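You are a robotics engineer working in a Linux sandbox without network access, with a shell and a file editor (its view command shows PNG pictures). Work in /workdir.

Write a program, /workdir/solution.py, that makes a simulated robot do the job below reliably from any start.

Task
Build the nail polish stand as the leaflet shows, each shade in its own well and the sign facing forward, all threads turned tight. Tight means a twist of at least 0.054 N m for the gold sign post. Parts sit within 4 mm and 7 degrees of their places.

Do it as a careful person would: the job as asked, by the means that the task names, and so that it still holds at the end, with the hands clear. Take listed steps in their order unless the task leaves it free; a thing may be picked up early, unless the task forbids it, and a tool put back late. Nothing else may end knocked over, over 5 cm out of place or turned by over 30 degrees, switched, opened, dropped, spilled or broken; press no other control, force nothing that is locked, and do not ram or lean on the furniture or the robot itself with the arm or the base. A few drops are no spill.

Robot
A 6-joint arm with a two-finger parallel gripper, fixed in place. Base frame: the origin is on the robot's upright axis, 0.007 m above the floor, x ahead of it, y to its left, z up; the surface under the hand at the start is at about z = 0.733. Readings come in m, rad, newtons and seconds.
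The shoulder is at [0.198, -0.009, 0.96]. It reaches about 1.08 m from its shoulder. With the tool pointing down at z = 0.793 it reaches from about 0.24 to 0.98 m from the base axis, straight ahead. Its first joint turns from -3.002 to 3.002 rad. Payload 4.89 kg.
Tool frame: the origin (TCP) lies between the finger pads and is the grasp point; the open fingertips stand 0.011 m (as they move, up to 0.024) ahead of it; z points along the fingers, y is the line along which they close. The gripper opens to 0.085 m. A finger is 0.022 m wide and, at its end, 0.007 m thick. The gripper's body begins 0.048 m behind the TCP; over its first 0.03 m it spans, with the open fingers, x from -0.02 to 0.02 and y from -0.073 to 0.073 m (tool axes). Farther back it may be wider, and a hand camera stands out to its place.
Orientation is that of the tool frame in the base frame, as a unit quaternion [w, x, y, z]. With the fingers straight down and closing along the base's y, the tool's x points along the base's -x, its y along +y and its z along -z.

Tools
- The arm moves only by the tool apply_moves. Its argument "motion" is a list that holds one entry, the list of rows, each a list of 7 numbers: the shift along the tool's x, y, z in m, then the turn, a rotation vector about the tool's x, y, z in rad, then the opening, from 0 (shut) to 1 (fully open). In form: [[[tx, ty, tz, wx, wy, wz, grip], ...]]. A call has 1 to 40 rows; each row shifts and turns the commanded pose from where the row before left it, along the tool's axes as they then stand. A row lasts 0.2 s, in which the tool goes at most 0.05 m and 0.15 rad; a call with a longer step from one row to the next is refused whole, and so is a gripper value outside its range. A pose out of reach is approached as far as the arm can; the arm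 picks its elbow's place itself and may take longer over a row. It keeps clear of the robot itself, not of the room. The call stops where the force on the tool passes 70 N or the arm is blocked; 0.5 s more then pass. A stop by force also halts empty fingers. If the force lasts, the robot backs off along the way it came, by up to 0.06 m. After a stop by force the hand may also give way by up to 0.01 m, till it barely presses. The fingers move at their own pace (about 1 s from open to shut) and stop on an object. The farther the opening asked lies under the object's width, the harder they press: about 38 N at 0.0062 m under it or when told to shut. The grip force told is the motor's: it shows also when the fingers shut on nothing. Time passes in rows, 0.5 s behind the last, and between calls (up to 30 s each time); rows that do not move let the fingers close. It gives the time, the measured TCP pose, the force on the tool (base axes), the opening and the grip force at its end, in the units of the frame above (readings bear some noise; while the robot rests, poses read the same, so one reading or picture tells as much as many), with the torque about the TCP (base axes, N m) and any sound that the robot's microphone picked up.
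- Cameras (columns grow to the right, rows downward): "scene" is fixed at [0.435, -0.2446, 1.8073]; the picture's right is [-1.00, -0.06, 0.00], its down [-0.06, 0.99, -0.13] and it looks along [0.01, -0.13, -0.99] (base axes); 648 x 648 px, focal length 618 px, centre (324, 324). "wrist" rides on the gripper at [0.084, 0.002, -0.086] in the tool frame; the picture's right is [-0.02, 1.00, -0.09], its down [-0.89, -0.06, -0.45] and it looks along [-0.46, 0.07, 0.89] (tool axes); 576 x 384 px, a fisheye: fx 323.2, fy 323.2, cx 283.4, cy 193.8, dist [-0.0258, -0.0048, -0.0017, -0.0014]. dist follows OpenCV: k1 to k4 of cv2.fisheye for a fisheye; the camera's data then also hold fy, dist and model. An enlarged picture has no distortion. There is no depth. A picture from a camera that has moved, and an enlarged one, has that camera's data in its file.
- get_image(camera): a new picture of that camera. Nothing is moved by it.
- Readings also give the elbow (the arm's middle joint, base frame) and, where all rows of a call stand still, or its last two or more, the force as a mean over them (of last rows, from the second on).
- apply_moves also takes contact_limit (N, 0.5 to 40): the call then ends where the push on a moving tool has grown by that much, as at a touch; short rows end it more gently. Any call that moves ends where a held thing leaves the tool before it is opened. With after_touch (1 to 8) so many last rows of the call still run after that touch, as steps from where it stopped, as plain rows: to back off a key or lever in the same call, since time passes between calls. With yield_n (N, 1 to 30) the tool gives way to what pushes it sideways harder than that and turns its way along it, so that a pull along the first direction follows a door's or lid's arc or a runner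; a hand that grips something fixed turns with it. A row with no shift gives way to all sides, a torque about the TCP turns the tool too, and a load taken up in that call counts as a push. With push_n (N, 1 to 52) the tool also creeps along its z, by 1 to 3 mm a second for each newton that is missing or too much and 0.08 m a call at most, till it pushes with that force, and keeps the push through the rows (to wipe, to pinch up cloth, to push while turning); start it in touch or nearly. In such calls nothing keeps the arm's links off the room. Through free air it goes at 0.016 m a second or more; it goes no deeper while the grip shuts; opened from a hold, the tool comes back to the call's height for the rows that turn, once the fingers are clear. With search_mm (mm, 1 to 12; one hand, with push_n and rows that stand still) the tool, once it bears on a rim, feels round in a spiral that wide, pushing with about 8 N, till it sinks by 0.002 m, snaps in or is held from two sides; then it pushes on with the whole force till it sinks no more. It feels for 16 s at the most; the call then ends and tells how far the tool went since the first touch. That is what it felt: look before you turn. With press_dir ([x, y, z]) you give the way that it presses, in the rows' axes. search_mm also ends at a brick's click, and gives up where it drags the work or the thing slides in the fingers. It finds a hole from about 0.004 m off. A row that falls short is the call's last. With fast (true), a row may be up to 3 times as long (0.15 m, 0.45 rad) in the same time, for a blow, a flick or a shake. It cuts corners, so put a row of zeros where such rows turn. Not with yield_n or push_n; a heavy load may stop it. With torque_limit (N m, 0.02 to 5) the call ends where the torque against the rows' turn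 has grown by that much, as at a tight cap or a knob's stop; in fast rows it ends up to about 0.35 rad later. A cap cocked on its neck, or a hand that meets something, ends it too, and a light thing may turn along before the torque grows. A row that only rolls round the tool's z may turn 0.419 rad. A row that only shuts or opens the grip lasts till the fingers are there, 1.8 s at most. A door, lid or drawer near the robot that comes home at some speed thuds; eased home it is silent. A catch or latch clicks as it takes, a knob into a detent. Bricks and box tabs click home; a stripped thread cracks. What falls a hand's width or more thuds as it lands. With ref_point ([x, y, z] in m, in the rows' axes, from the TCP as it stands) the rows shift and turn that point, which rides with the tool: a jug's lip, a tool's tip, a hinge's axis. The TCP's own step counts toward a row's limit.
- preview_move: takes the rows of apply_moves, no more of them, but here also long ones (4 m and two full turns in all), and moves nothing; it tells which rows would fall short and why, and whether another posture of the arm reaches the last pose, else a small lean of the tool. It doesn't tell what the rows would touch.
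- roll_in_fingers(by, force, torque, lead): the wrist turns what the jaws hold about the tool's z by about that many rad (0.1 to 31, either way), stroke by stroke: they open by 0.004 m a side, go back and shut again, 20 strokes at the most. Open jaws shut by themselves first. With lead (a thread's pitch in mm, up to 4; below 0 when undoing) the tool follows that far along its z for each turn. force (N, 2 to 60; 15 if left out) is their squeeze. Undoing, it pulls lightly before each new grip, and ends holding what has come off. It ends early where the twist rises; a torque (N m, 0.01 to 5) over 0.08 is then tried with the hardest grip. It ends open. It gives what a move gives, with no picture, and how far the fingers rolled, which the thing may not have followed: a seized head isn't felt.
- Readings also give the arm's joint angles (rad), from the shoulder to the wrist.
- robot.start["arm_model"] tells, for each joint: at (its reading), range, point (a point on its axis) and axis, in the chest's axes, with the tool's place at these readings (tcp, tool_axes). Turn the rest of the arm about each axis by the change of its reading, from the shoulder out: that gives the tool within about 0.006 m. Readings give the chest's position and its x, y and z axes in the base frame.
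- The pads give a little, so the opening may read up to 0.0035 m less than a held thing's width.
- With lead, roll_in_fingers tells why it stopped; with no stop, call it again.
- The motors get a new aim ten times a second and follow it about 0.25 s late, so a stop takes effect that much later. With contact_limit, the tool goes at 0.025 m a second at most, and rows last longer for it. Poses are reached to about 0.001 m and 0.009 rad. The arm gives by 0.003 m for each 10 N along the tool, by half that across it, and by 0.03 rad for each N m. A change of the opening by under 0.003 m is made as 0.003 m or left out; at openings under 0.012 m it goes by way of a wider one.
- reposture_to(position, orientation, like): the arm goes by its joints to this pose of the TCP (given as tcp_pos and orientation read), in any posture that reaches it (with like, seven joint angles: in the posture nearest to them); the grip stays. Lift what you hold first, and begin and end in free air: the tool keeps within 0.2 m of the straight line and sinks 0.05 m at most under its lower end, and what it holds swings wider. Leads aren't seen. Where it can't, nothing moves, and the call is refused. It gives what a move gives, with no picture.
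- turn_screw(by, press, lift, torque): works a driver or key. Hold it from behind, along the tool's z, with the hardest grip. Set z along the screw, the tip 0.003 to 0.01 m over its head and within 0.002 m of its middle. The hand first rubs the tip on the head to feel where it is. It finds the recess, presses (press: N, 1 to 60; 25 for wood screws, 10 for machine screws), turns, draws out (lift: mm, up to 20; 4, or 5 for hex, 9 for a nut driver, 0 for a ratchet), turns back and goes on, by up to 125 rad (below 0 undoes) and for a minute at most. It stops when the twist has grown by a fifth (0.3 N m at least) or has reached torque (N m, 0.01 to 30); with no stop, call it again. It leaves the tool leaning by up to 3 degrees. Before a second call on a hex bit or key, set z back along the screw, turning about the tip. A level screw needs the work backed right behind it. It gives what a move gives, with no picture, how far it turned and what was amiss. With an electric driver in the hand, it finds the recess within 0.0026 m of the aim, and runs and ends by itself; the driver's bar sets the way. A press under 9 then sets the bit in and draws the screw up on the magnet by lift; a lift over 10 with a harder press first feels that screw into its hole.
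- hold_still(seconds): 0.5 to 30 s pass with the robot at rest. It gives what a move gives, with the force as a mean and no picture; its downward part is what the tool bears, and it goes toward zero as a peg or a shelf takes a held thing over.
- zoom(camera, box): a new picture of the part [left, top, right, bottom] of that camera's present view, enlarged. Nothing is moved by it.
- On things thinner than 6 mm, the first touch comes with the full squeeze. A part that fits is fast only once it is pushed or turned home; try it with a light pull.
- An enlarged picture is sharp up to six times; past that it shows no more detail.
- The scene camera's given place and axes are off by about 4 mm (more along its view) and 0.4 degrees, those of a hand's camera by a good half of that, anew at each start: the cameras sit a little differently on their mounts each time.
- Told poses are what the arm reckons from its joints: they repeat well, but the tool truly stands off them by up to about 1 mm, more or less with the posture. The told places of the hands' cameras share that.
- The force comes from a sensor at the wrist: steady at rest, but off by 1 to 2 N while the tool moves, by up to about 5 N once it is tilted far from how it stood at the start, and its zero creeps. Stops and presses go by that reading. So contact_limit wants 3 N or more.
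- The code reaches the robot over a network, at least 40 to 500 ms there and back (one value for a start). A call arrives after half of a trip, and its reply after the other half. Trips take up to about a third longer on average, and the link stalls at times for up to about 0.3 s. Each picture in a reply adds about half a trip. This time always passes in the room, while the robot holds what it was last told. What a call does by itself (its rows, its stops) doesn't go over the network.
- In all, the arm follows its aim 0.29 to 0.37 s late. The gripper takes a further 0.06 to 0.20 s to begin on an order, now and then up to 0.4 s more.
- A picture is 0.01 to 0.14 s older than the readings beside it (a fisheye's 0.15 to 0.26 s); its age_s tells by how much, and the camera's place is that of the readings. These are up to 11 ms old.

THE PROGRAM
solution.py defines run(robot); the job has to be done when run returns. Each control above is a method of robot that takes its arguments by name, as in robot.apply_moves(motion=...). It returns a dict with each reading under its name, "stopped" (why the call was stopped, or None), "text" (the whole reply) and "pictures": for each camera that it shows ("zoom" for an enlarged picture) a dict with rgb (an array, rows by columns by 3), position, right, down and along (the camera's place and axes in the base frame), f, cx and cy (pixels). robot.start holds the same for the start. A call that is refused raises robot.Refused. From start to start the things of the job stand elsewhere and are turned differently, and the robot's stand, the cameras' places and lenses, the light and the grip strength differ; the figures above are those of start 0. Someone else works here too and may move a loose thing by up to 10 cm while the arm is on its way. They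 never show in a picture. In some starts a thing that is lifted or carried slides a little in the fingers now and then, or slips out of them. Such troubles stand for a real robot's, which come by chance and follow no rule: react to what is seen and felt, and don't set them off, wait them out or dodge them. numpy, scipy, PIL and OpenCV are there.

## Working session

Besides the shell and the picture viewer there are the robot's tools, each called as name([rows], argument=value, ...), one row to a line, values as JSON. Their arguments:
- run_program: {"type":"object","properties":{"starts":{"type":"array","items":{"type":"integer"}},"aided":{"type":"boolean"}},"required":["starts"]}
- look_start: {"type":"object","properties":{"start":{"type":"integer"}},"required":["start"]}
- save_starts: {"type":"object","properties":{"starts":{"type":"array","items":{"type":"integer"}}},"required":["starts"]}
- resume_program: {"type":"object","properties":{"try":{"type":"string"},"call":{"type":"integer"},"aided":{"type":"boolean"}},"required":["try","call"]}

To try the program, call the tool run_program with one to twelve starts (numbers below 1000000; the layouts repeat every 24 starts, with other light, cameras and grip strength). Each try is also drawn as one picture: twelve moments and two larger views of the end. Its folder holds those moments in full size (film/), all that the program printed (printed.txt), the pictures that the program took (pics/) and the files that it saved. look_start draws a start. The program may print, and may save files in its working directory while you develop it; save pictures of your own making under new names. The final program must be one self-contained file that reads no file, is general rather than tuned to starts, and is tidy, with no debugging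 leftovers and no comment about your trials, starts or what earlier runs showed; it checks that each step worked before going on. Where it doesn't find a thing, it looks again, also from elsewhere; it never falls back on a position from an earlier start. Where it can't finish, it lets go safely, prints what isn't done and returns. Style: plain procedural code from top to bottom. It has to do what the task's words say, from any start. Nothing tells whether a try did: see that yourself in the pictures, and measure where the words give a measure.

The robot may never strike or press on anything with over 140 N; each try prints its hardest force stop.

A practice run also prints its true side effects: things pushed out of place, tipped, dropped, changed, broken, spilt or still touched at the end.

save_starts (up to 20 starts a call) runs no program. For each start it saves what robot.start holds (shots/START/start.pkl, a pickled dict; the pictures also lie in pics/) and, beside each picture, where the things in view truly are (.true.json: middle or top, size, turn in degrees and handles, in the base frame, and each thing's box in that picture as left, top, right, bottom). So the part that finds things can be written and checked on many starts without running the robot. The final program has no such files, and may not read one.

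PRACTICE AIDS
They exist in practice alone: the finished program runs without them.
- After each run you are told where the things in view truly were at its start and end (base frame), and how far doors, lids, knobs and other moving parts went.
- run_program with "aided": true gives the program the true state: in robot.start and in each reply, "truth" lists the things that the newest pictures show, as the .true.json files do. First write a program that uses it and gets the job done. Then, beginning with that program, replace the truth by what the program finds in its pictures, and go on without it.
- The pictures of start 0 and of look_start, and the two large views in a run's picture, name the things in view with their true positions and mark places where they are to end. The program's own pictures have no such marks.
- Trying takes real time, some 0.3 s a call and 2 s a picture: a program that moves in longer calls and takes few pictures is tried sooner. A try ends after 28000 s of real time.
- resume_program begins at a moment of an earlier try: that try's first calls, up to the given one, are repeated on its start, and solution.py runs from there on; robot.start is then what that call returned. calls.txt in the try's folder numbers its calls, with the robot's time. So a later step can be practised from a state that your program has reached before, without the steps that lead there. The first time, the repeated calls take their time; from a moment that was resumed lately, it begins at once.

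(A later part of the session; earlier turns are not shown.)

View /workdir/tmp/a.png

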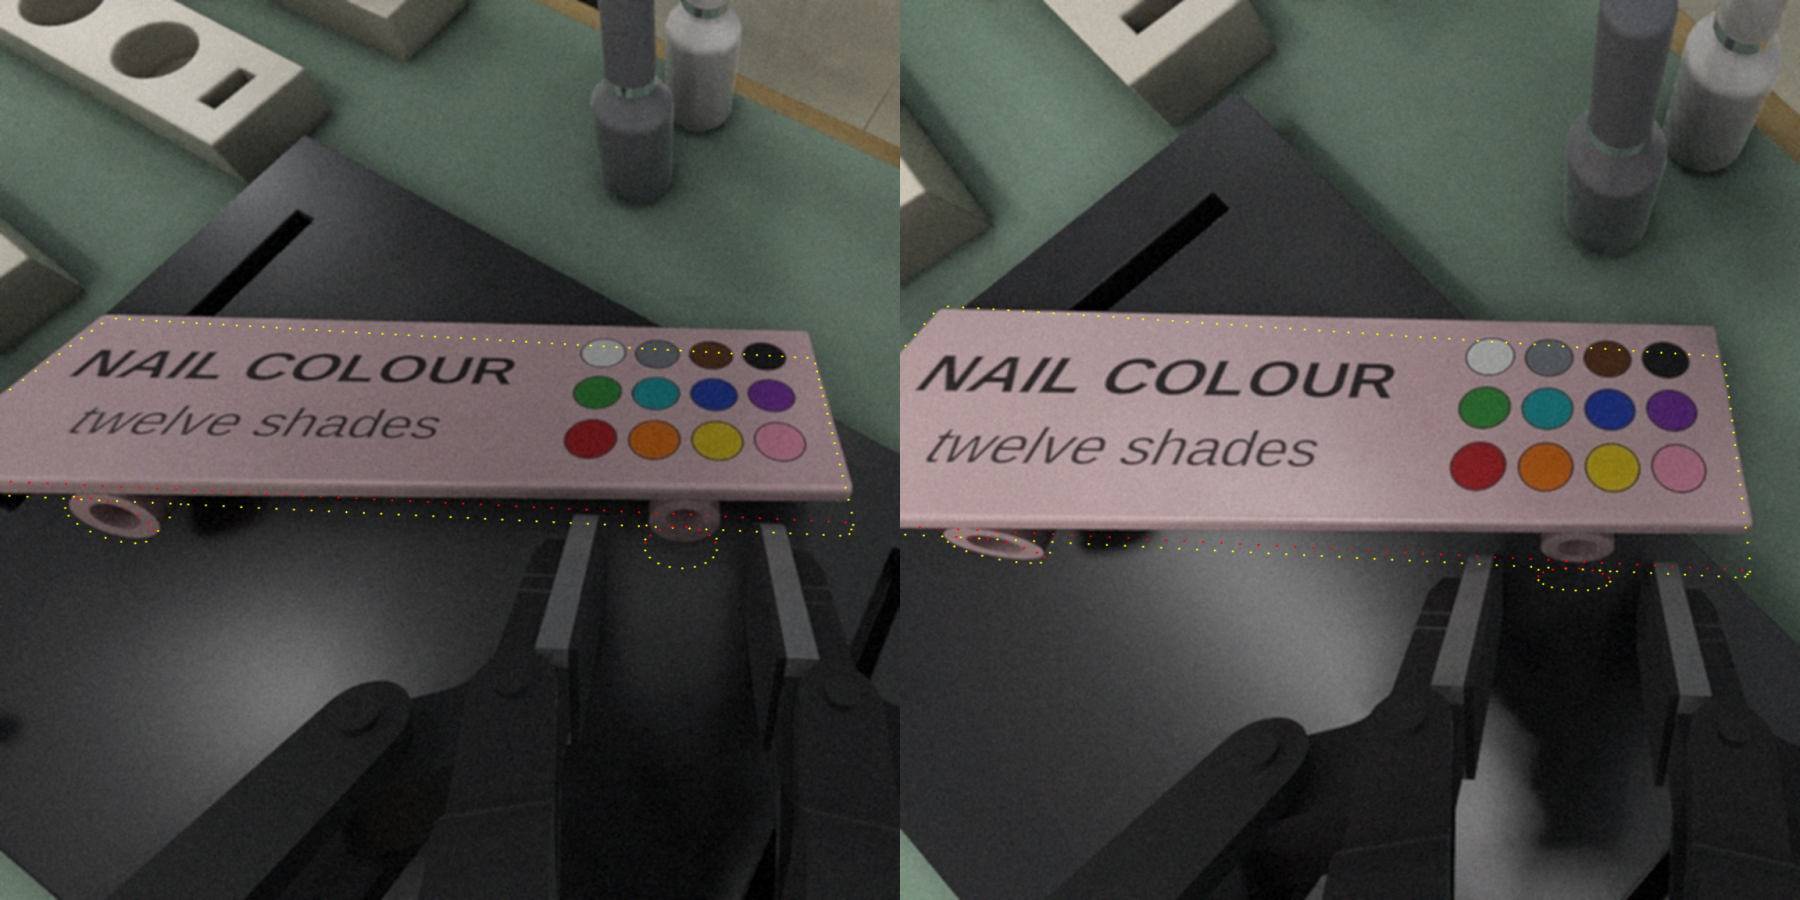

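```bash
cd /workdir && ls && wc -l src/*.py && cat build.sh && cat exp/hook.py && cat exp/flip.py
```

```text
__pycache__
ba.py
build.sh
data
dev.py
ed.py
exp
lg
lib.py
mock.py
mockall.sh
mont.py
pics
runs
shots
sm.py
solution.py
src
src_v1
src_v2
src_v3
src_v4
src_v5
start0
sv.py
tmp
undef.py
   86 src/10_basics.py
  148 src/20_motion.py
   83 src/30_camera.py
  285 src/40_shapes.py
  150 src/45_fit.py
   49 src/50_find.py
  179 src/55_detect.py
   63 src/60_shades.py
  116 src/65_travel.py
  202 src/70_survey.py
  238 src/75_grasp.py
  188 src/80_handle.py
  227 src/90_build.py
 2014 total
#!/bin/bash
# build.sh [extra files]: lib.py = src without dev lines; solution.py = src + extras; no extras = final
cd /workdir; cat src/*.py | grep -v '# dev$' > lib.py
if [ $# = 0 ]; then cp lib.py solution.py; else cat src/*.py "$@" > solution.py; fi; python3 -m py_compile solution.py lib.py


# ---- dev only
import pickle, time, os, glob, traceback, copy
np.set_printoptions(suppress=True,linewidth=200,precision=4)
T0=time.time();DEV=dict(n=0,nv=0,log=None)
def log(*a):
    if DEV['log'] is None: DEV['log']=open('log.txt','a')
    print('[%d %.0fs]'%(DEV['n'],ARM['reply']['time_s']),*a,file=DEV['log'],flush=True)
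class Proxy:
    def __init__(s,r): s.r=r;s.start=r.start;s.Refused=r.Refused
    def __getattr__(s,k):
        f=getattr(s.r,k)
        def g(**kw):
            DEV['n']+=1;r=f(**kw)
            if k not in('zoom','get_image','preview_move') and ((r['stopped'] and not ('contact_limit' in kw or 'torque_limit' in kw)) or 'sound' in r['text'] or 'hear' in r['text'] or 'reach' in r['text'] or k!='apply_moves' or 'search_mm' in kw):
                log(k,{a:b for a,b in kw.items() if a!='motion'},'|'.join(l for l in r['text'].split('\n') if not l.startswith(('time_s','tcp_pos','orient','joint','elbow','chest','grasp_f'))))
            return r
        return g
def pack(v):
    v=dict(v);v['rgb']=cv2.imencode('.jpg',v['rgb'].astype(np.uint8),[cv2.IMWRITE_JPEG_QUALITY,98,cv2.IMWRITE_JPEG_SAMPLING_FACTOR,cv2.IMWRITE_JPEG_SAMPLING_FACTOR_444])[1];return v
def state(): return ({k:v for k,v in ARM.items() if k!='robot'},{k:v for k,v in BENCH.items() if k not in('edges','solids')})
def save(tag):
    log('SAVE',tag,'real %.0f cpu %.0f'%(time.time()-T0,time.process_time()));pickle.dump(state()+(dict(DEV,log=None),),open('state_%d.pkl'%DEV['n'],'wb'))
def restore(robot,path):
    a,b,d=pickle.load(open(path,'rb'));ARM.update(a);BENCH.update(b);DEV.update(d);ARM['robot']=robot;build_shapes(BENCH['scale']);note(robot.start)
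_sw=shoot_window
def shoot_window(m,h):
    v=_sw(m,h);os.makedirs('views',exist_ok=True)
    pickle.dump(dict(pack(v),parts=copy.deepcopy(BENCH.get('parts')),scale=BENCH['scale']),open('views/%d.pkl'%DEV['n'],'wb'));v['n']=DEV['n'];return v
def loc(p): return (carry(inverse(BENCH['plate']['pose']),p['pose'][:3,3])*1000).round(1)
def six(F): return np.r_[(F[:3,3]*1000).round(2),(turn_vector(F[:3,:3])*1000).round(1)]
def dev_steps(steps): return steps
def dev_seated(part,step): pass

def stage_as(part, axes, lean=1.0):
    places=[p for p in free_places(part,axes,np.arange(12)*np.pi/6) if abs(p[2,0])<.9 or taking_cost(part,p)<1]
    plan=plan_move(part,[e for p in places for e in alike(part['kind'],p)],lean,0)
    log('STAGE',part['name'],plan['total'],axes[2].round(2),loc(dict(pose=plan['seat'])));c=middle_of(dict(part,pose=plan['seat']))
    relocate(part,plan)
    return near(part['kind'],c)
def near(kind,c): return min([p for p in parts_being('loose') if p['kind']==kind],key=lambda p:length(middle_of(p)-c))
def recover(part,step):
    for a in range(8):
        plan=next_move(part,seat_of(step),a)
        log('RECOVER',part['name'],a,loc(part),part['pose'][2,:3].round(2),plan.get('move'),plan['total'],plan.get('cost'))
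        if plan['total']==np.inf or plan['move']=='fit': return part
        c=middle_of(dict(part,pose=plan.get('seat',part['pose'])))
        (roll_aside if plan['move']=='roll' else relocate)(part,plan);part=near(part['kind'],c)
def force_roll(part,toward):
    global taking_cost
    tc=taking_cost;taking_cost=lambda p,f:0 if (f[:3,3]-p['pose'][:3,3])@toward>0 else np.inf
    plan=plan_roll(part);taking_cost=tc
    log('ROLL',loc(part),plan['total'],plan.get('stroke'))
    if plan['total']==np.inf: return part
    c=middle_of(part);roll_aside(part,plan);return near(part['kind'],c)
def t_sign(steps):
    p=stage_as(parts_of('sign')[0],turn([-.95,0,0]));recover(p,steps[-1])
def t_rail(steps):
    global open_sides
    p=min(parts_of('rail'),key=lambda p:taking_cost(p,p['pose']))
    p=stage_as(p,turn([0,np.pi/2,0]));o=open_sides
    try:
        open_sides=lambda q:[-UP] if abs(q['pose'][2,0])>.9 else o(q);p=stage_as(p,turn([np.pi,0,0]))
    finally: open_sides=o
    p=recover(p,steps[4]);p=stage_as(p,turn([0,np.pi/2,0]))
    try:
        open_sides=lambda q:[np.array([0,1.,0]),np.array([0,-1.,0])] if abs(q['pose'][2,0])>.9 else o(q);p=stage_as(p,turn([np.pi/2,0,0]))
    finally: open_sides=o
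    recover(p,steps[4])
def lay(p,frames):
    plan=plan_move(p,frames,1.0,0);log('LAY',plan['total']);c=middle_of(dict(p,pose=plan['seat']));relocate(p,plan);return near(p['kind'],c)
def t_bottle(steps):
    p=stage_as(parts_for(steps[7])[0],turn([1.3,0,0]));R=resting_poses('bottle')[1]
    p=lay(p,[BENCH['mat']@level_pose([-size('plate_x')-.026,y,-size('plate_h')],a)@R for a in(0,np.pi) for y in(-.03,0,.03)])
    p=force_roll(p,BENCH['mat'][:3,0]);recover(p,steps[7])
def t_post(steps):
    p=stage_as(min(parts_of('post'),key=lambda p:loc(p)[1]),turn([1.35,0,0]));R=resting_poses('post')[1]
    p=lay(p,[BENCH['back']@level_pose([x,-.031,0],a)@R for a in(-np.pi/2,np.pi/2) for x in(0,.02)])
    for i in range(2): p=force_roll(p,BENCH['mat'][:3,1])
    p=recover(p,steps[0]);log('FIT',fit_in(p,next_move(p,seat_of(steps[0]),0),steps[0]));p['state']='built'
def run(robot):
    restore(Proxy(robot),'/workdir/runs/027_start30/state_76.pkl')
    L=parts_of('leaflet')[0];BENCH['back']=BENCH['back']@pose([0,.0025,0]);L['pose']=BENCH['back']@pose(axes=turn([np.arcsin(L['pose'][2,1])+.06,0,0]))
    steps=list_steps(BENCH['order'])
    for t in (t_sign,t_bottle,t_post):
        try: t(steps)
        except Exception: log(traceback.format_exc());withdraw()
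        save(t.__name__)
    withdraw()
```

```bash
cd /workdir && cat src/75_grasp.py
```

```text
# ------------------------------------------------------------ choosing a grasp

def grips(kind, up):
    """Where a part can be held from one side: point, closing directions, width, depth of the fingertips, cost."""
    k = KIT
    along_x, along_y, along_z = [(-axis, axis) for axis in np.eye(3)]
    around = [hand_axes(yaw)[:, 1] for yaw in np.arange(24) * np.pi / 12]
    face, board = (k["sign_front"] + k["sign_back"]) / 2, k["sign_back"] - k["sign_front"]
    sockets, across = (-k["stud_x"], k["stud_x"]), np.cross(up, [1, 0, 0])
    if kind == "rail":
        width, depth = (k["rail_h"], 12 - k["rail_y"]) if abs(up[1]) > 0.9 else (2 * k["rail_y"], 5.8)
        return [((x, 0, k["rail_h"] / 2), (across, -across), width, depth, abs(x) / 50)
                for x in (0, -22, 22, -44, 44, -70, 70)]
    if up[2] > 0.9:
        return dict(
            post=[((0, 0, k["post_h"] - 22), around, 2 * k["post_r"], 8, 0)],
            bottle=[((0, 0, k["neck_h"] + 12), around, 2 * k["cap_r"], 8, 0)],
            side=[((0, y, z), [closing], 2 * k["side_w"], 8, cost + 0.3 * (closing[0] > 0))
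                  for y, z, cost in ((8, 46, 0), (2, 58, 0.4), (40, 80, 0.6)) for closing in along_x],
            sign=[((x, face, k["sign_h"] - 24), along_y, board, 8, abs(x) / 50) for x in (0, -25, 25)])[kind]
    if up[2] < -0.9:
        return [((x, 2, 0), along_x, 2 * k["socket_r"], 8, 0) for x in sockets]
    wide, high = np.abs([across, up]) @ [0, board, k["sign_h"]]
    return dict(
        post=[((0, 0, z), along_x, 2 * k["post_r"], 5.2, abs(z - 115) / 60) for z in (115, 140, 90, 55, 15)],
        bottle=[((0, 0, k["neck_h"] + 17), along_x, 2 * k["cap_r"], 9, 0),
                ((0, 0, k["top_h"] - 9), along_x, 2 * k["cap_r"], 4, 0.8),
                ((0, 0, k["body_h"] - 8), along_x, 2 * k["body_r"], 9, 0.3),
                ((0, 0, k["body_h"] / 2), along_x, 2 * k["body_r"], 9, 0.4)],
        side=[((0, row * k["step_l"], k["first_h"] + (row + 1) * k["step_h"] + 9), along_y, 2 * k["tab_l"], 1.7, cost)
              for row, cost in ((0, 0), (1, 0.3), (-1, 0.8))]
        + [((0, -21, (k["first_h"] + k["step_h"]) / 2), along_z, k["first_h"] + k["step_h"], 1.7, 0.5)],
        sign=[((x, 0, k["socket_h"] - 6), along_x, 2 * k["socket_r"], 5.5, 0) for x in sockets if up[1] > 0]
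        + [((x, face, k["sign_h"] / 2), (across, -across), wide, high / 2 - 1, 0.8) for x in (0, -30, 30)])[kind]


def nearest_rest(part):
    """The axes of the level resting pose that is most like the part's own."""
    return max(resting_poses(part["kind"]), key=lambda rest: rest[2, :3] @ part["pose"][2, :3])[:3, :3]


def open_sides(part):
    """The directions, in its own frame, from which the hand comes to a part as it rests."""
    up = nearest_rest(part)[2]
    if part["kind"] == "rail" and abs(up[0]) > 0.9:
        return [UP]
    return [up, -UP] if part["kind"] == "sign" and up[2] < -0.2 else [up]


def grasps_on(part):
    """Every grasp of a part as it rests, with its pose in the tool frame before and after closing.

    A standing sign that is far off can be taken askew: it tips into line as the jaws shut."""
    kind, metres, found = part["kind"], BENCH["scale"] * MM, []
    for up in open_sides(part):
        tips = np.arange(-5, 6) * 0.15 if kind == "sign" and up[2] > 0.9 else [0.0]
        for point, closings, width, depth, cost in grips(kind, up):
            point, width = np.array(point) * metres, width * metres
            for closing, pitch, tip in product(closings, np.arange(-7, 8) * 0.15, tips):
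                axes = np.column_stack([np.cross(up, closing), closing, -up]) @ turn([0, pitch, 0])
                corner, nose = [axes @ [-11 * MM * share, 0, fingertip(width)]
                                for share in (np.sign(pitch), np.clip(pitch / 0.6, -1, 1))]
                hold = inverse(pose(point - nose - up * (depth * metres + up @ (corner - nose)), axes))
                pivot = point + 8 * MM * up
                found.append(dict(hold=hold, take=hold @ pose(pivot, turn([tip, 0, 0])) @ pose(-pivot),
                                  width=width, across=width + 0.04 * abs(tip),
                                  cost=cost + abs(pitch) + 2 * abs(tip) + 0.5 * (tip != 0)))
    return found


def way_in(tool):
    """The steepest direction from which the open fingers slide past a part without brushing it."""
    return unit(UP - tool[2, 1] * tool[:3, 1])


def awkwardness(part, frame, hold, width):
    """How tight it is to bring the open hand down round a part at this pose; infinite if too tight."""
    tool = frame @ inverse(hold)
    if tool[2, 2] > -0.45 or not (reachable(tool) and reachable(shifted(tool, UP * 0.07))):
        return np.inf
    hand = carry(tool, hand_points(round(width / MM)))
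    floors = parts_of("mat", "plate")
    if room(hand, bodies([dict(part, pose=frame)] + floors), 0.004) < 0.7 * MM:
        return np.inf
    joints = posture(tool)
    others = bodies(parts_of("leaflet", *STOCK), part)
    gap = min(min(room(hand + way_in(tool) * rise, others, 0.015) for rise in (0, 0.015, 0.04)),
              arm_room(tool, joined([others, bodies(floors)])) - 0.005)
    if gap < 1.5 * MM:
        return np.inf
    # Other people's things stand at the back of the table, in line with the leaflet.
    rear = carry(inverse(BENCH["back"]), hand)
    trespass = max(0, np.minimum(rear[:, 1], 0.09 - rear[:, 2]).max())
    return (1.5 * MM / gap - 0.1 + 0.01 * joints["roll"] ** 2 + 0.3 * (abs(joints["roll"]) > 2.85)
            + 8 * max(0, joints["stretch"] - 0.96) + 3 * max(0, 0.36 - joints["stretch"])
            + 0.3 * joints["skew"] + 40 * trespass)


def taking_cost(part, frame):
    """The cost of the easiest grasp of a part at this pose."""
    best = np.inf
    for grasp in sorted(grasps_on(dict(part, pose=frame)), key=lambda grasp: grasp["cost"]):
        if grasp["cost"] < best:
            best = min(best, grasp["cost"] + awkwardness(part, frame, grasp["take"], grasp["across"] + 0.005))
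    return best


def plan_move(part, seats, lean, doubt):
    """The easiest grasp that takes a part to one of these poses, the tool leaning no more than lean there.

    doubt stirs the grasps' order, so that one that has failed is not tried for ever."""
    best, known = dict(total=np.inf), {}
    chance = np.random.default_rng(doubt)
    grasps = [dict(grasp, cost=grasp["cost"] + 0.1 * doubt * chance.random()) for grasp in grasps_on(part)]
    for grasp in sorted(grasps, key=lambda grasp: grasp["cost"]):
        if grasp["cost"] >= best["total"]:
            break
        ends = [seat for seat in seats if seat[2, :3] @ grasp["hold"][2, :3] < -np.cos(lean)]
        if not ends:
            continue
        cost, width = min((awkwardness(part, part["pose"], grasp["take"], grasp["across"] + spare) + worry,
                           grasp["across"] + spare) for spare, worry in ((0.016, 0), (0.009, 0.1), (0.005, 0.4)))
        for seat in ends if grasp["cost"] + cost < best["total"] else []:
            key = tuple((seat @ inverse(grasp["hold"])).round(4).ravel())
            if key not in known:
                known[key] = awkwardness(part, seat, grasp["hold"], grasp["width"] + 0.007)
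            spin = np.ptp([posture(frame @ inverse(grasp["hold"]))["winding"] for frame in (part["pose"], seat)])
            total = grasp["cost"] + cost + known[key] + 0.04 * spin
            if total < best["total"]:
                best = dict(grasp, total=total, open=width, part=part, seat=seat)
    return best


def alike(kind, frame):
    """The poses in which a part looks the same as in this one."""
    count = 24 if kind in ROUND else 2 if kind == "rail" else 1
    return [frame @ level_pose([0, 0, 0], 2 * np.pi * step / count) for step in range(count)]


def free_places(part, axes, yaws):
    """For each yaw, the roomiest poses on the mat or plate for a part that rests with these axes."""
    rest, obstacles, places = resting(part["kind"], axes), bodies(BENCH["parts"], part), []
    spots = carry(BENCH["mat"], [(x, y, 0) for x in np.arange(-0.33, 0.34, 0.03)
                                 for y in np.arange(-0.16, 0.11, 0.02)])
    spots[:, 2] = ground(spots)
    for yaw in yaws:
        points, ranked = outline_of(dict(part, pose=level_pose([0, 0, 0], yaw) @ rest))[::3], []
        for spot in spots[spots[:, 2] < BENCH["mat"][2, 3] + MM]:
            taller = [column[obstacles[0][:, 2, 3] > spot[2]] for column in obstacles]
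            gap = room(spot + points, taller, 0.07)
            if gap > 0.008 and np.ptp(ground(spot + points + 0.01 * unit(points * [1, 1, 0]))) < MM:
                joints = posture(pose(spot, hand_axes(0)))
                strain = 0.1 * abs(joints["radius"] - 0.55) + 0.1 * max(0, -1.5 - joints["waist"])
                brink = max(0, -0.12 - carry(inverse(BENCH["mat"]), spot)[1])
                ranked.append((gap - strain - brink, tuple(spot)))
        chosen = []
        for _, spot in sorted(ranked, reverse=True):
            if len(chosen) < 4 and all(length(np.subtract(spot, other)) > 0.1 for other in chosen):
                chosen.append(spot)
        places += [level_pose(spot, yaw) @ rest for spot in chosen]
    return places


def next_axes(part):
    """The axes with which to put down a part that cannot go straight to its seat; upright if one hold will do.

    An overturned rail is first stood on end; one on its edge, and a sign on its back, are tilted till they tip."""
    up = nearest_rest(part)[2]
    if part["kind"] == "rail" and up[2] < -0.9:
        return turn([0, np.pi / 2, 0])
    if part["kind"] == "rail" and abs(up[1]) > 0.9:
        return turn([0.7, 0, 0])
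    if part["kind"] == "sign" and up[1] < -0.5:
        return turn([2.65 if up[2] < -0.2 else -1.75, 0, 0])
    return np.eye(3)


def plan_upright(part, seat, doubt):
    """How to take a part straight to its seat, or else to turn it toward upright in a free place."""
    kind = part["kind"]
    stands = kind not in ("post", "side")
    plan = dict(plan_move(part, alike(kind, seat), 0.5 if stands else 1.05, doubt), move="fit")
    if plan["total"] == np.inf and stands:
        places = free_places(part, next_axes(part), [0] if kind in ROUND else np.arange(12) * np.pi / 6)
        places = [place for place in places if abs(place[2, 0]) < 0.9 or taking_cost(part, place) < 1]
        plan = plan_move(part, [each for place in places for each in alike(kind, place)], 0.95, doubt)
        plan = dict(plan, total=plan["total"] + 3, move="relocate")
    return plan


def plan_roll(part):
    """How to roll a lying part that the fingers cannot get round toward the nearest place where they can."""
    best, frame, metres = dict(total=np.inf), part["pose"], BENCH["scale"] * MM
    ways = (way for distance, way in product(np.arange(0.01, 0.07, 0.01), (-1, 1))
            if taking_cost(part, frame @ pose([way * distance, 0, 0])) < np.inf)
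    way, radius = next(ways, 0), BENCH["solids"][part["kind"]][0, 3]
    heights = [point[2] * metres for point, _, width, _, _ in grips(part["kind"], [0, 1, 0])
               if way and width * metres > 1.9 * radius]
    for height, ahead, end in product(heights, np.array([-4, 0, 3, 6]) * MM, (-1, 1)):
        take = inverse(pose([way * ahead, radius + 3 * MM + fingertip(0), height],
                            [[end, 0, 0], [0, 0, -1], [0, end, 0]]))
        total = 9 + 200 * ahead + awkwardness(part, frame, take, 0)
        total += 10 * length(carry(frame, UP * height) - middle_of(part))
        if total < best["total"]:
            best = dict(total=total, move="roll", part=part, take=take, open=0,
                        stroke=way * frame[:3, 0] * (19 * MM - 2 * ahead))
    return best


def next_move(part, seat, doubt):
    """How to take a part toward its seat; one that lies badly is first laid down elsewhere, or rolled free."""
    plan, lying, rest = plan_upright(part, seat, doubt), part["pose"], nearest_rest(part)
    if plan["total"] < np.inf:
        return plan
    toward = heading(ARM["root"] - BENCH["mat"][:3, 3]) - heading(rest[:, 2])
    for aside in sorted(np.arange(-6, 8) * 0.45, key=abs) if taking_cost(part, lying) < np.inf else []:
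        for place in free_places(part, rest, [toward + aside]):
            shift = plan_move(part, [place], 1.05, doubt)
            if shift["total"] < np.inf:
                part["pose"] = place
                onward = plan_upright(part, seat, 0)
                part["pose"] = lying
                if onward["total"] < np.inf:
                    return dict(shift, total=shift["total"] + 6, move="relocate")
    return plan_roll(part) if part["kind"] in ROUND and abs(lying[2, 2]) < 0.2 else plan


def plan_early(part, stand, doubt):
    """How to bring a part nearer now, if these parts of the stand would be in the arm's way later."""
    now, bench, places = taking_cost(part, part["pose"]), BENCH["parts"], []
    BENCH["parts"] = bench + stand
    if taking_cost(part, part["pose"]) > max(0.8, now + 0.1):
        places = [place for place in free_places(part, nearest_rest(part), np.arange(24) * np.pi / 12)
                  if taking_cost(part, place) < 0.6]
    BENCH["parts"] = bench
    return plan_move(part, places, 1.05, doubt)
```

```bash
cd /workdir && cat src/80_handle.py src/90_build.py
```

```text
# --------------------------------------------------------------- handling parts

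def strayed(part, frame):
    """The farthest that any point of a part lies from where this pose would put it."""
    points = BENCH["edges"][part["kind"]][:, 0] * (UP if part["kind"] in ROUND else 1)
    return np.linalg.norm(carry(part["pose"], points) - carry(frame, points), axis=1).max()


def confirm(part, views, freedom, slack, leans=(0,)):
    """Refit a part if the views show it about where it should be; returns whether they do."""
    guesses = [dict(part, pose=part["pose"] @ pose(axes=turn([lean, 0, 0]))) for lean in leans]
    for guess in guesses:
        guess["match"] = fit(guess, views, freedom, (0.006, 0.003, 0.002), bodies(BENCH["parts"], part),
                             pose(middle_of(part)))
    seen = max(guesses, key=lambda guess: guess["match"])
    log("  glance", part["name"], views[0]["n"], round(seen["match"], 2), six(inverse(part["pose"]) @ seen["pose"]))  # dev
    there = seen["match"] > 0.5 and strayed(seen, part["pose"]) < slack
    if there:
        part.update(seen)
    return there


def still_there(part):
    return confirm(part, [shoot(outline_of(part), 0.012)], [0.01, 0.01, 0, 0, 0, 0.05], 4 * MM)


def measure_hold():
    """Fit the held part's pose in the fingers; returns whether it is still held.

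    A slide has to show clearly to be believed, and so has the turn of a thin part, seen edge on."""
    part = ARM["held"]
    if not part:
        return False
    view, others = shoot(outline_of(part), 0.012), bodies(BENCH["parts"], part)
    guesses = [([x, 0, z], 0, 0.0005, 0) for x in (0, -0.004, 0.004) for z in (0, 0.003, 0.006, 0.01)]
    guesses += [([0, 0, z], tip, 0.05, 0.1 if ARM["span"] < 0.008 else 0.02)
                for z in (0, 0.008) for tip in (0, -0.1, 0.1, -0.25, 0.25)]
    best = -np.inf
    for slide, tip, play, doubt in guesses:
        seen = dict(part, pose=view["tool"] @ pose(slide, turn([0, tip, 0])) @ ARM["hold"])
        seen["match"] = fit(seen, [view], [0.003, 0.001, 0.003, 0.01, play, 0.01], (0.004, 0.002, 0.001),
                            others, view["tool"])
        score = seen["match"] - doubt - min(0.04, 15 * strayed(seen, view["tool"] @ ARM["hold"]))
        if score > best:
            best = score
            part.update(seen)
    log("  hold", view["n"], round(part["match"], 2), six(inverse(view["tool"]) @ part["pose"] @ inverse(ARM["hold"])), ARM["width"])  # dev
    ARM["hold"] = inverse(view["tool"]) @ part["pose"]
    return True


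def reach_for(part, plan):
    """Bring the open fingers round a part, looking on the way; returns whether it is between them."""
    ARM["grip"] = plan["open"] / JAW
    tool = part["pose"] @ inverse(plan["take"])
    if not (fly(above(shifted(tool, way_in(tool) * 0.025), plan["open"])) and still_there(part)):
        return False
    tool = part["pose"] @ inverse(plan["take"])
    entry = shifted(tool, way_in(tool) * 0.025)
    reply = send(line(ARM["aim"], above(entry)) + line(above(entry), entry) + line(entry, tool), contact_limit=5)
    if reply["stopped"]: log("  touched", six(inverse(tool) @ ARM["tool"]), reply["wrist_force"])  # dev
    blocked = reply["stopped"] and ARM["tool"][2, 3] > tool[2, 3] + 3 * MM
    return not blocked and still_there(part)


def pick(part, plan):
    """Take a part by the planned grasp; returns whether it is in the hand."""
    if not reach_for(part, plan):
        return False
    ARM.update(span=plan["width"], origin=part["pose"])
    set_jaws(0)
    log("  shut", ARM["width"], plan["width"], ARM["reply"]["wrist_force"])  # dev
    if gripping():
        ARM.update(held=part, hold=inverse(ARM["tool"]) @ part["pose"] @ inverse(plan["take"]) @ plan["hold"])
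        lifted = shifted(ARM["aim"], UP * 0.015)
        send(line(ARM["aim"], lifted, 0.005) + line(lifted, shifted(lifted, UP * 0.015), 0.01))
    return measure_hold()


def rise():
    """Draw the fingers off a part and go up over everything."""
    lifted = shifted(ARM["aim"], way_in(ARM["aim"]) * 0.03)
    send(line(ARM["aim"], lifted, 0.008) + line(lifted, above(lifted)))


def let_go():
    """Open the jaws a little and rise clear."""
    ARM["held"] = None
    set_jaws(max(ARM["span"] + 0.007, ARM["width"] + 0.006 * (ARM["grip"] == 0)))
    rise()


def line_up(part, frame, feet):
    """Bring the held part to a pose, correcting until its feet (points of it) stand true."""
    glide(frame @ inverse(ARM["hold"]), 0.008)
    for attempt in range(4):
        misses = (carry(frame, feet) - carry(part["pose"], feet)) * [1, 1, 0]
        log("    miss", (misses[:, :2] @ frame[:2, :2] / MM).round(2).ravel())  # dev
        if not ARM["held"] or np.linalg.norm(misses, axis=1).max() < (0.55 + 0.1 * attempt) * MM:
            break
        spin = turn_vector(frame[:3, :3] @ part["pose"][:3, :3].T) * UP * (len(feet) > 1)
        send([pose(ARM["aim"][:3, 3] + 0.6 * misses.mean(axis=0), turn(0.6 * spin) @ ARM["aim"][:3, :3])])


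def press_down(part, seat):
    """Lower the held part straight down until it bears."""
    glide(shifted(ARM["aim"], UP * (seat[2, 3] - 2.5 * MM - part["pose"][2, 3])), 0.002, 2, contact_limit=5)
    log("    pressed", six(inverse(seat) @ part["pose"]), ARM["reply"]["wrist_force"], bool(ARM["reply"]["stopped"]))  # dev


def feel_in():
    """Let the held part feel its way from the rim that it bears on into the hole."""
    send([], 2, push_n=8, search_mm=4, press_dir=(-ARM["tool"][2, :3]).tolist())
    send([])


def set_down(part, place):
    """Put the held part on the bench; returns whether it got there."""
    if not (fly(shifted(place, UP * 0.03) @ inverse(ARM["hold"])) and measure_hold()):
        return False
    glide(shifted(place, UP * 0.008) @ inverse(ARM["hold"]), 0.008)
    if ARM["held"]:
        press_down(part, place)
    if not ARM["held"]:
        return False
    part["pose"] = place
    return True


def put_back():
    """Set the held part down where it came from, or else upright in a free place."""
    part = ARM["held"]
    for place in [ARM["origin"]] + free_places(part, np.eye(3), np.arange(6) * np.pi / 3):
        if ARM["held"] and awkwardness(part, place, ARM["hold"], ARM["span"] + 0.007) < np.inf:
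            if set_down(part, place):
                break


def relocate(part, plan):
    """Set a part down in another place on the bench, and see where it has come to rest."""
    done = pick(part, plan) and set_down(part, plan["seat"])
    if ARM["held"] and not done:
        put_back()
    let_go()
    if not (done and still_there(part)):
        find_again(part)


def roll_aside(part, plan):
    """Roll a lying part a little way under the tips of the shut fingers, and see where it has come to rest."""
    if reach_for(part, plan):
        glide(shifted(ARM["aim"], -UP * 0.007), 0.001, contact_limit=3)
        log("  bears", ARM["reply"]["wrist_force"], six(inverse(part["pose"] @ inverse(plan["take"])) @ ARM["tool"]))  # dev
        send([ARM["aim"]] * 4 + line(ARM["aim"], shifted(ARM["aim"], plan["stroke"]), 0.002), push_n=4)
        log("  rolled", ARM["reply"]["wrist_force"], six(inverse(part["pose"] @ inverse(plan["take"])) @ ARM["tool"]))  # dev
    rise()
    find_again(part)


def twist(angle, torque):
    """Grip the post anew and turn it slowly; returns whether it resisted with this torque.

    The plate lies loose, so it is pressed onto the mat to keep it from turning along."""
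    if posture(ARM["tool"])["roll"] > 2.3:
        glide(ARM["aim"] @ level_pose([0, 0, 0], -1.5))
    set_jaws(0)
    if not gripping():
        return False
    send([], 6, push_n=8)
    before, t0 = ARM["tool"], ARM["reply"]["ft_torque"] + ARM["reply"]["wrist_force"]  # dev
    reply = send([ARM["aim"] @ level_pose([0, 0, 0], angle * row / 36) for row in range(1, 37)], 0,
                 torque_limit=torque, push_n=8)
    log("    twist", torque, turn_vector(before[:3, :3].T @ ARM["tool"][:3, :3])[2], bool(reply["stopped"]), t0, reply["ft_torque"])  # dev
    set_jaws(ARM["span"] + 0.008)
    return "torque" in (reply["stopped"] or "")


def screw_tight():
    """Run the post between the fingers down its stud and twist it home; returns whether it is tight."""
    ARM["held"] = None
    for _ in range(6):
        reply = note(ARM["robot"].roll_in_fingers(by=25, force=4, torque=0.025, lead=0.8))
        ARM.update(aim=ARM["tool"], trust=1, grip=ARM["width"] / JAW)
        if reply["stopped"] and any(twist(0.54, 1.6 * TIGHT) and twist(0.29, 2.3 * TIGHT) for _ in range(2)):
            return True
    return False


# ------------------------------------------------------------------- building

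def list_steps(order):
    """The leaflet's steps: which part goes where on the plate, its feet, and how deep they go in."""
    steps, centre, ends = [], np.zeros((1, 3)), np.array([[-1], [1]])
    hands, rows = ((-1, "left"), (1, "right")), ("front", "middle", "back")
    treads = size("first_h") - size("slot_h") + size("step_h") * np.arange(3)

    def add(label, name, place, feet, depth):
        steps.append(dict(label=label, name=name, place=pose(place), feet=feet, depth=depth))

    for end, hand in hands:
        add(f"{hand} post", "post", [end * size("stud_x"), size("stud_y"), 0], centre, size("stud_h"))
    for end, hand in hands:
        add(f"{hand} side", "side", [end * size("slot_x"), size("slot_y"), -size("slot_h")],
            ends * [0, size("tongue_l"), 0], size("slot_h"))
    for row in range(3):
        add(f"{rows[row]} rail", "rail", [0, well_place(row, 0)[1], treads[row]],
            ends * [size("slot_x"), 0, 0], size("tab_h"))
    for row in (2, 1, 0):
        for column in range(4):
            name = order[4 * row + column] + " bottle"
            add(name, name, [*well_place(row, column), treads[row] + size("rail_h") - size("well_h")],
                centre, size("well_h"))
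    add("sign", "sign", [0, size("stud_y"), size("post_h")], ends * [size("stud_x"), 0, 0],
        size("pin_h") - size("post_h"))
    return steps


def seat_of(step, rise=0.0):
    return shifted(BENCH["plate"]["pose"] @ step["place"], UP * rise)


def sight_seat(step):
    """Refit the stand in a picture of a step's place; returns whether it is there."""
    return fit_stand([shoot(carry(seat_of(step, step["depth"]), step["feet"]), 0.06)])


def gaps_under(part, step):
    """How far each foot of a part stands above its seat."""
    return carry(part["pose"], step["feet"])[:, 2] - seat_of(step)[2, 3]


def insert(part, step):
    """Carry the held part to its place on the stand; returns whether it is far enough in to be let go."""
    depth = step["depth"]
    if not (fly(seat_of(step, depth + 0.045) @ inverse(ARM["hold"])) and measure_hold()):
        return False
    if not sight_seat(step):
        find_stand()
        if not (ARM["held"] and fly(seat_of(step, depth + 0.045) @ inverse(ARM["hold"])) and measure_hold()):
            return False
    glide(seat_of(step, depth + 0.012) @ inverse(ARM["hold"]))
    for attempt in range(6):
        if not measure_hold():
            return False
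        sight_seat(step)
        aside = 0.7 * MM * np.sqrt(max(0, attempt - 1)) * turn(UP * 2.4 * attempt)[0]
        line_up(part, shifted(seat_of(step, depth + 2.5 * MM), aside), step["feet"])
        if ARM["held"]:
            press_down(part, seat_of(step))
        if ARM["held"] and gaps_under(part, step).min() > 0.6 * depth and part["kind"] not in ("rail", "sign"):
            feel_in()
        if not measure_hold():
            return False
        gaps = gaps_under(part, step)
        log("    gaps", (gaps / MM).round(1))  # dev
        if gaps.max() < 0.6 * depth:
            dev_seated(part, step)  # dev
            return True
        # A part that holds fast under a light pull is in, but cocked, and settles once it is free.
        if glide(shifted(ARM["aim"], UP * (depth + 6 * MM - gaps.min())), 0.004, contact_limit=6)["stopped"]:
            log("  STUCK", ARM["reply"]["stopped"])  # dev
            return bool(ARM["held"])
    return False


def fasten(post, seat):
    """Screw a post that is set on its stud tight, taking it anew if it is not held along its axis."""
    if ARM["hold"][2, 2] > -np.cos(0.02) or length(carry(inverse(post["pose"]), ARM["tool"][:3, 3])[:2]) > 1.5 * MM:
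        log("  REGRASP", six(ARM["hold"]))  # dev
        post["pose"] = shifted(seat, UP * (post["pose"][2, 3] - seat[2, 3]))
        let_go()
        plan = plan_move(post, [post["pose"]], 0.05, 0)
        if plan["total"] == np.inf or not reach_for(post, plan):
            return False
    return screw_tight()


def in_place(part, step):
    """Whether a part's pose is that of a step's seat, upright or leaning in its play."""
    feet = carry(part["pose"], step["feet"])
    return part["pose"][2, 2] > np.cos(0.1) and any(
        np.linalg.norm(feet - carry(seat, step["feet"]), axis=1).max() < 2.8 * MM
        for seat in alike(part["kind"], seat_of(step)))


def shown_seated(part, step, views):
    """Whether these views show a part in its place."""
    part["pose"] = seat_of(step)
    there = confirm(part, views, [0.002] * 3 + [0.03] * 3, 6 * MM, (0, 0.055)) and in_place(part, step)
    part["pose"] = seat_of(step)
    return there


def seated(part, step):
    """Whether a part that was just let go is in its place; in doubt it gets a closer look."""
    for closer in (False, True):
        part["pose"] = seat_of(step)
        views = close_views(part) if closer else [shoot(outline_of(part), 0.04)]
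        fit_stand(views)
        if shown_seated(part, step, views):
            return True
    return False


def fit_in(part, plan, step):
    """Take a part to its place on the stand; returns whether it is seen to sit there."""
    step["place"] = inverse(BENCH["plate"]["pose"]) @ plan["seat"]
    done = pick(part, plan) and insert(part, step) and (part["kind"] != "post" or fasten(part, seat_of(step)))
    if ARM["held"] and not done:
        put_back()
    let_go()
    return done and seated(part, step)


def parts_for(step):
    return [part for part in parts_being("loose") if part["name"] == step["name"]]


def build_in(step):
    """Do one step of the leaflet, starting over where a part was moved or has slipped; returns the part."""
    for attempt in range(14):
        in_the_way = [part for part in parts_for(step)
                      if beyond("plate", carry(inverse(BENCH["plate"]["pose"]), outline_of(part))).min() < 0]
        for part in in_the_way:
            if part["kind"] != "post" and in_place(part, step):
                return part
        plan = min((next_move(part, seat_of(step), attempt) for part in in_the_way or parts_for(step)),
                   key=lambda each: each["total"])
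        if plan["total"] == np.inf:
            raise RuntimeError(f"the {step['name']} lies where the hand cannot take it")
        part = plan["part"]
        log("STEP", step["label"], attempt, loc(part), plan["move"], "cost %.2f total %.2f spare %.3f" % (plan.get("cost", 0), plan["total"], plan["open"] - plan.get("width", 0)), loc(dict(pose=plan["seat"])) if plan["move"] == "relocate" else "", part["pose"][2, :3].round(2))  # dev
        if plan["move"] == "roll":
            roll_aside(part, plan)
        elif plan["move"] == "relocate":
            relocate(part, plan)
        elif fit_in(part, plan, step):
            return part
        else:
            find_again(part)
    raise RuntimeError(f"the {step['name']} would not go into its place")


def fetch_early(steps):
    """Bring nearer the far parts that the arm could not reach past the stand when their turn comes."""
    stand = []
    for step in steps:
        for attempt in range(3):
            plan = min((plan_early(part, stand, attempt) for part in parts_for(step)),
                       key=lambda each: each["total"])
            if plan["total"] == np.inf:
                break
            log("STEP", "early " + step["label"], attempt, loc(plan["part"]), "cost %.2f total %.2f" % (plan["cost"], plan["total"]), loc(dict(pose=plan["seat"])))  # dev
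            relocate(plan["part"], plan)
        stand.append(dict(parts_for(step)[0], state="built", pose=seat_of(step)))


def inspect(steps):
    """Look the stand over from all sides, and reopen the steps whose parts have left their places."""
    views = find_stand()
    lost = [step for step in steps if step["name"] != "post"
            and not (shown_seated(step["part"], step, views) or seated(step["part"], step))]
    for part in [step.pop("part") for step in lost]:
        find_again(part)


def open_steps(steps):
    return [step for step in steps if "part" not in step]


def build(steps):
    """Do the steps in their order and check that all of them still hold."""
    for _ in range(2):
        for step in open_steps(steps):
            step["part"] = build_in(step)
            step["part"].update(state="built", pose=seat_of(step))
            save("step")  # dev
        inspect(steps)
        if not open_steps(steps):
            return
    raise RuntimeError("some parts do not stay in their places")


def withdraw():
    """Put back whatever is still held and lift the hand clear."""
    if ARM["held"]:
        put_back()
        let_go()
    glide(drawn_in(shifted(ARM["aim"], UP * max(0.0, SURFACE + 0.38 - ARM["aim"][2, 3]))))


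def run(robot):
    robot = Proxy(robot)  # dev
    wake(robot)
    BENCH.update(colours={})
    steps = [dict(label="the whole stand")]
    try:
        views = find_plate()
        order = read_leaflet()
        views += overviews(stations_all_over(0.0))
        calibrate(views)
        take_stock(views, TABLE)
        BENCH["order"] = order; save("stock")  # dev
        steps = list_steps(order)
        steps = dev_steps(steps)  # dev
        fetch_early(steps)
        build(steps)
        print("The stand is built.")
    except (RuntimeError, ValueError, robot.Refused) as trouble:
        log(traceback.format_exc())  # dev
        undone = [step["label"] for step in open_steps(steps)] + ["the closing check"]
        print(f"Stopped: {trouble}. Not done: {', '.join(undone)}.")
    withdraw()
```

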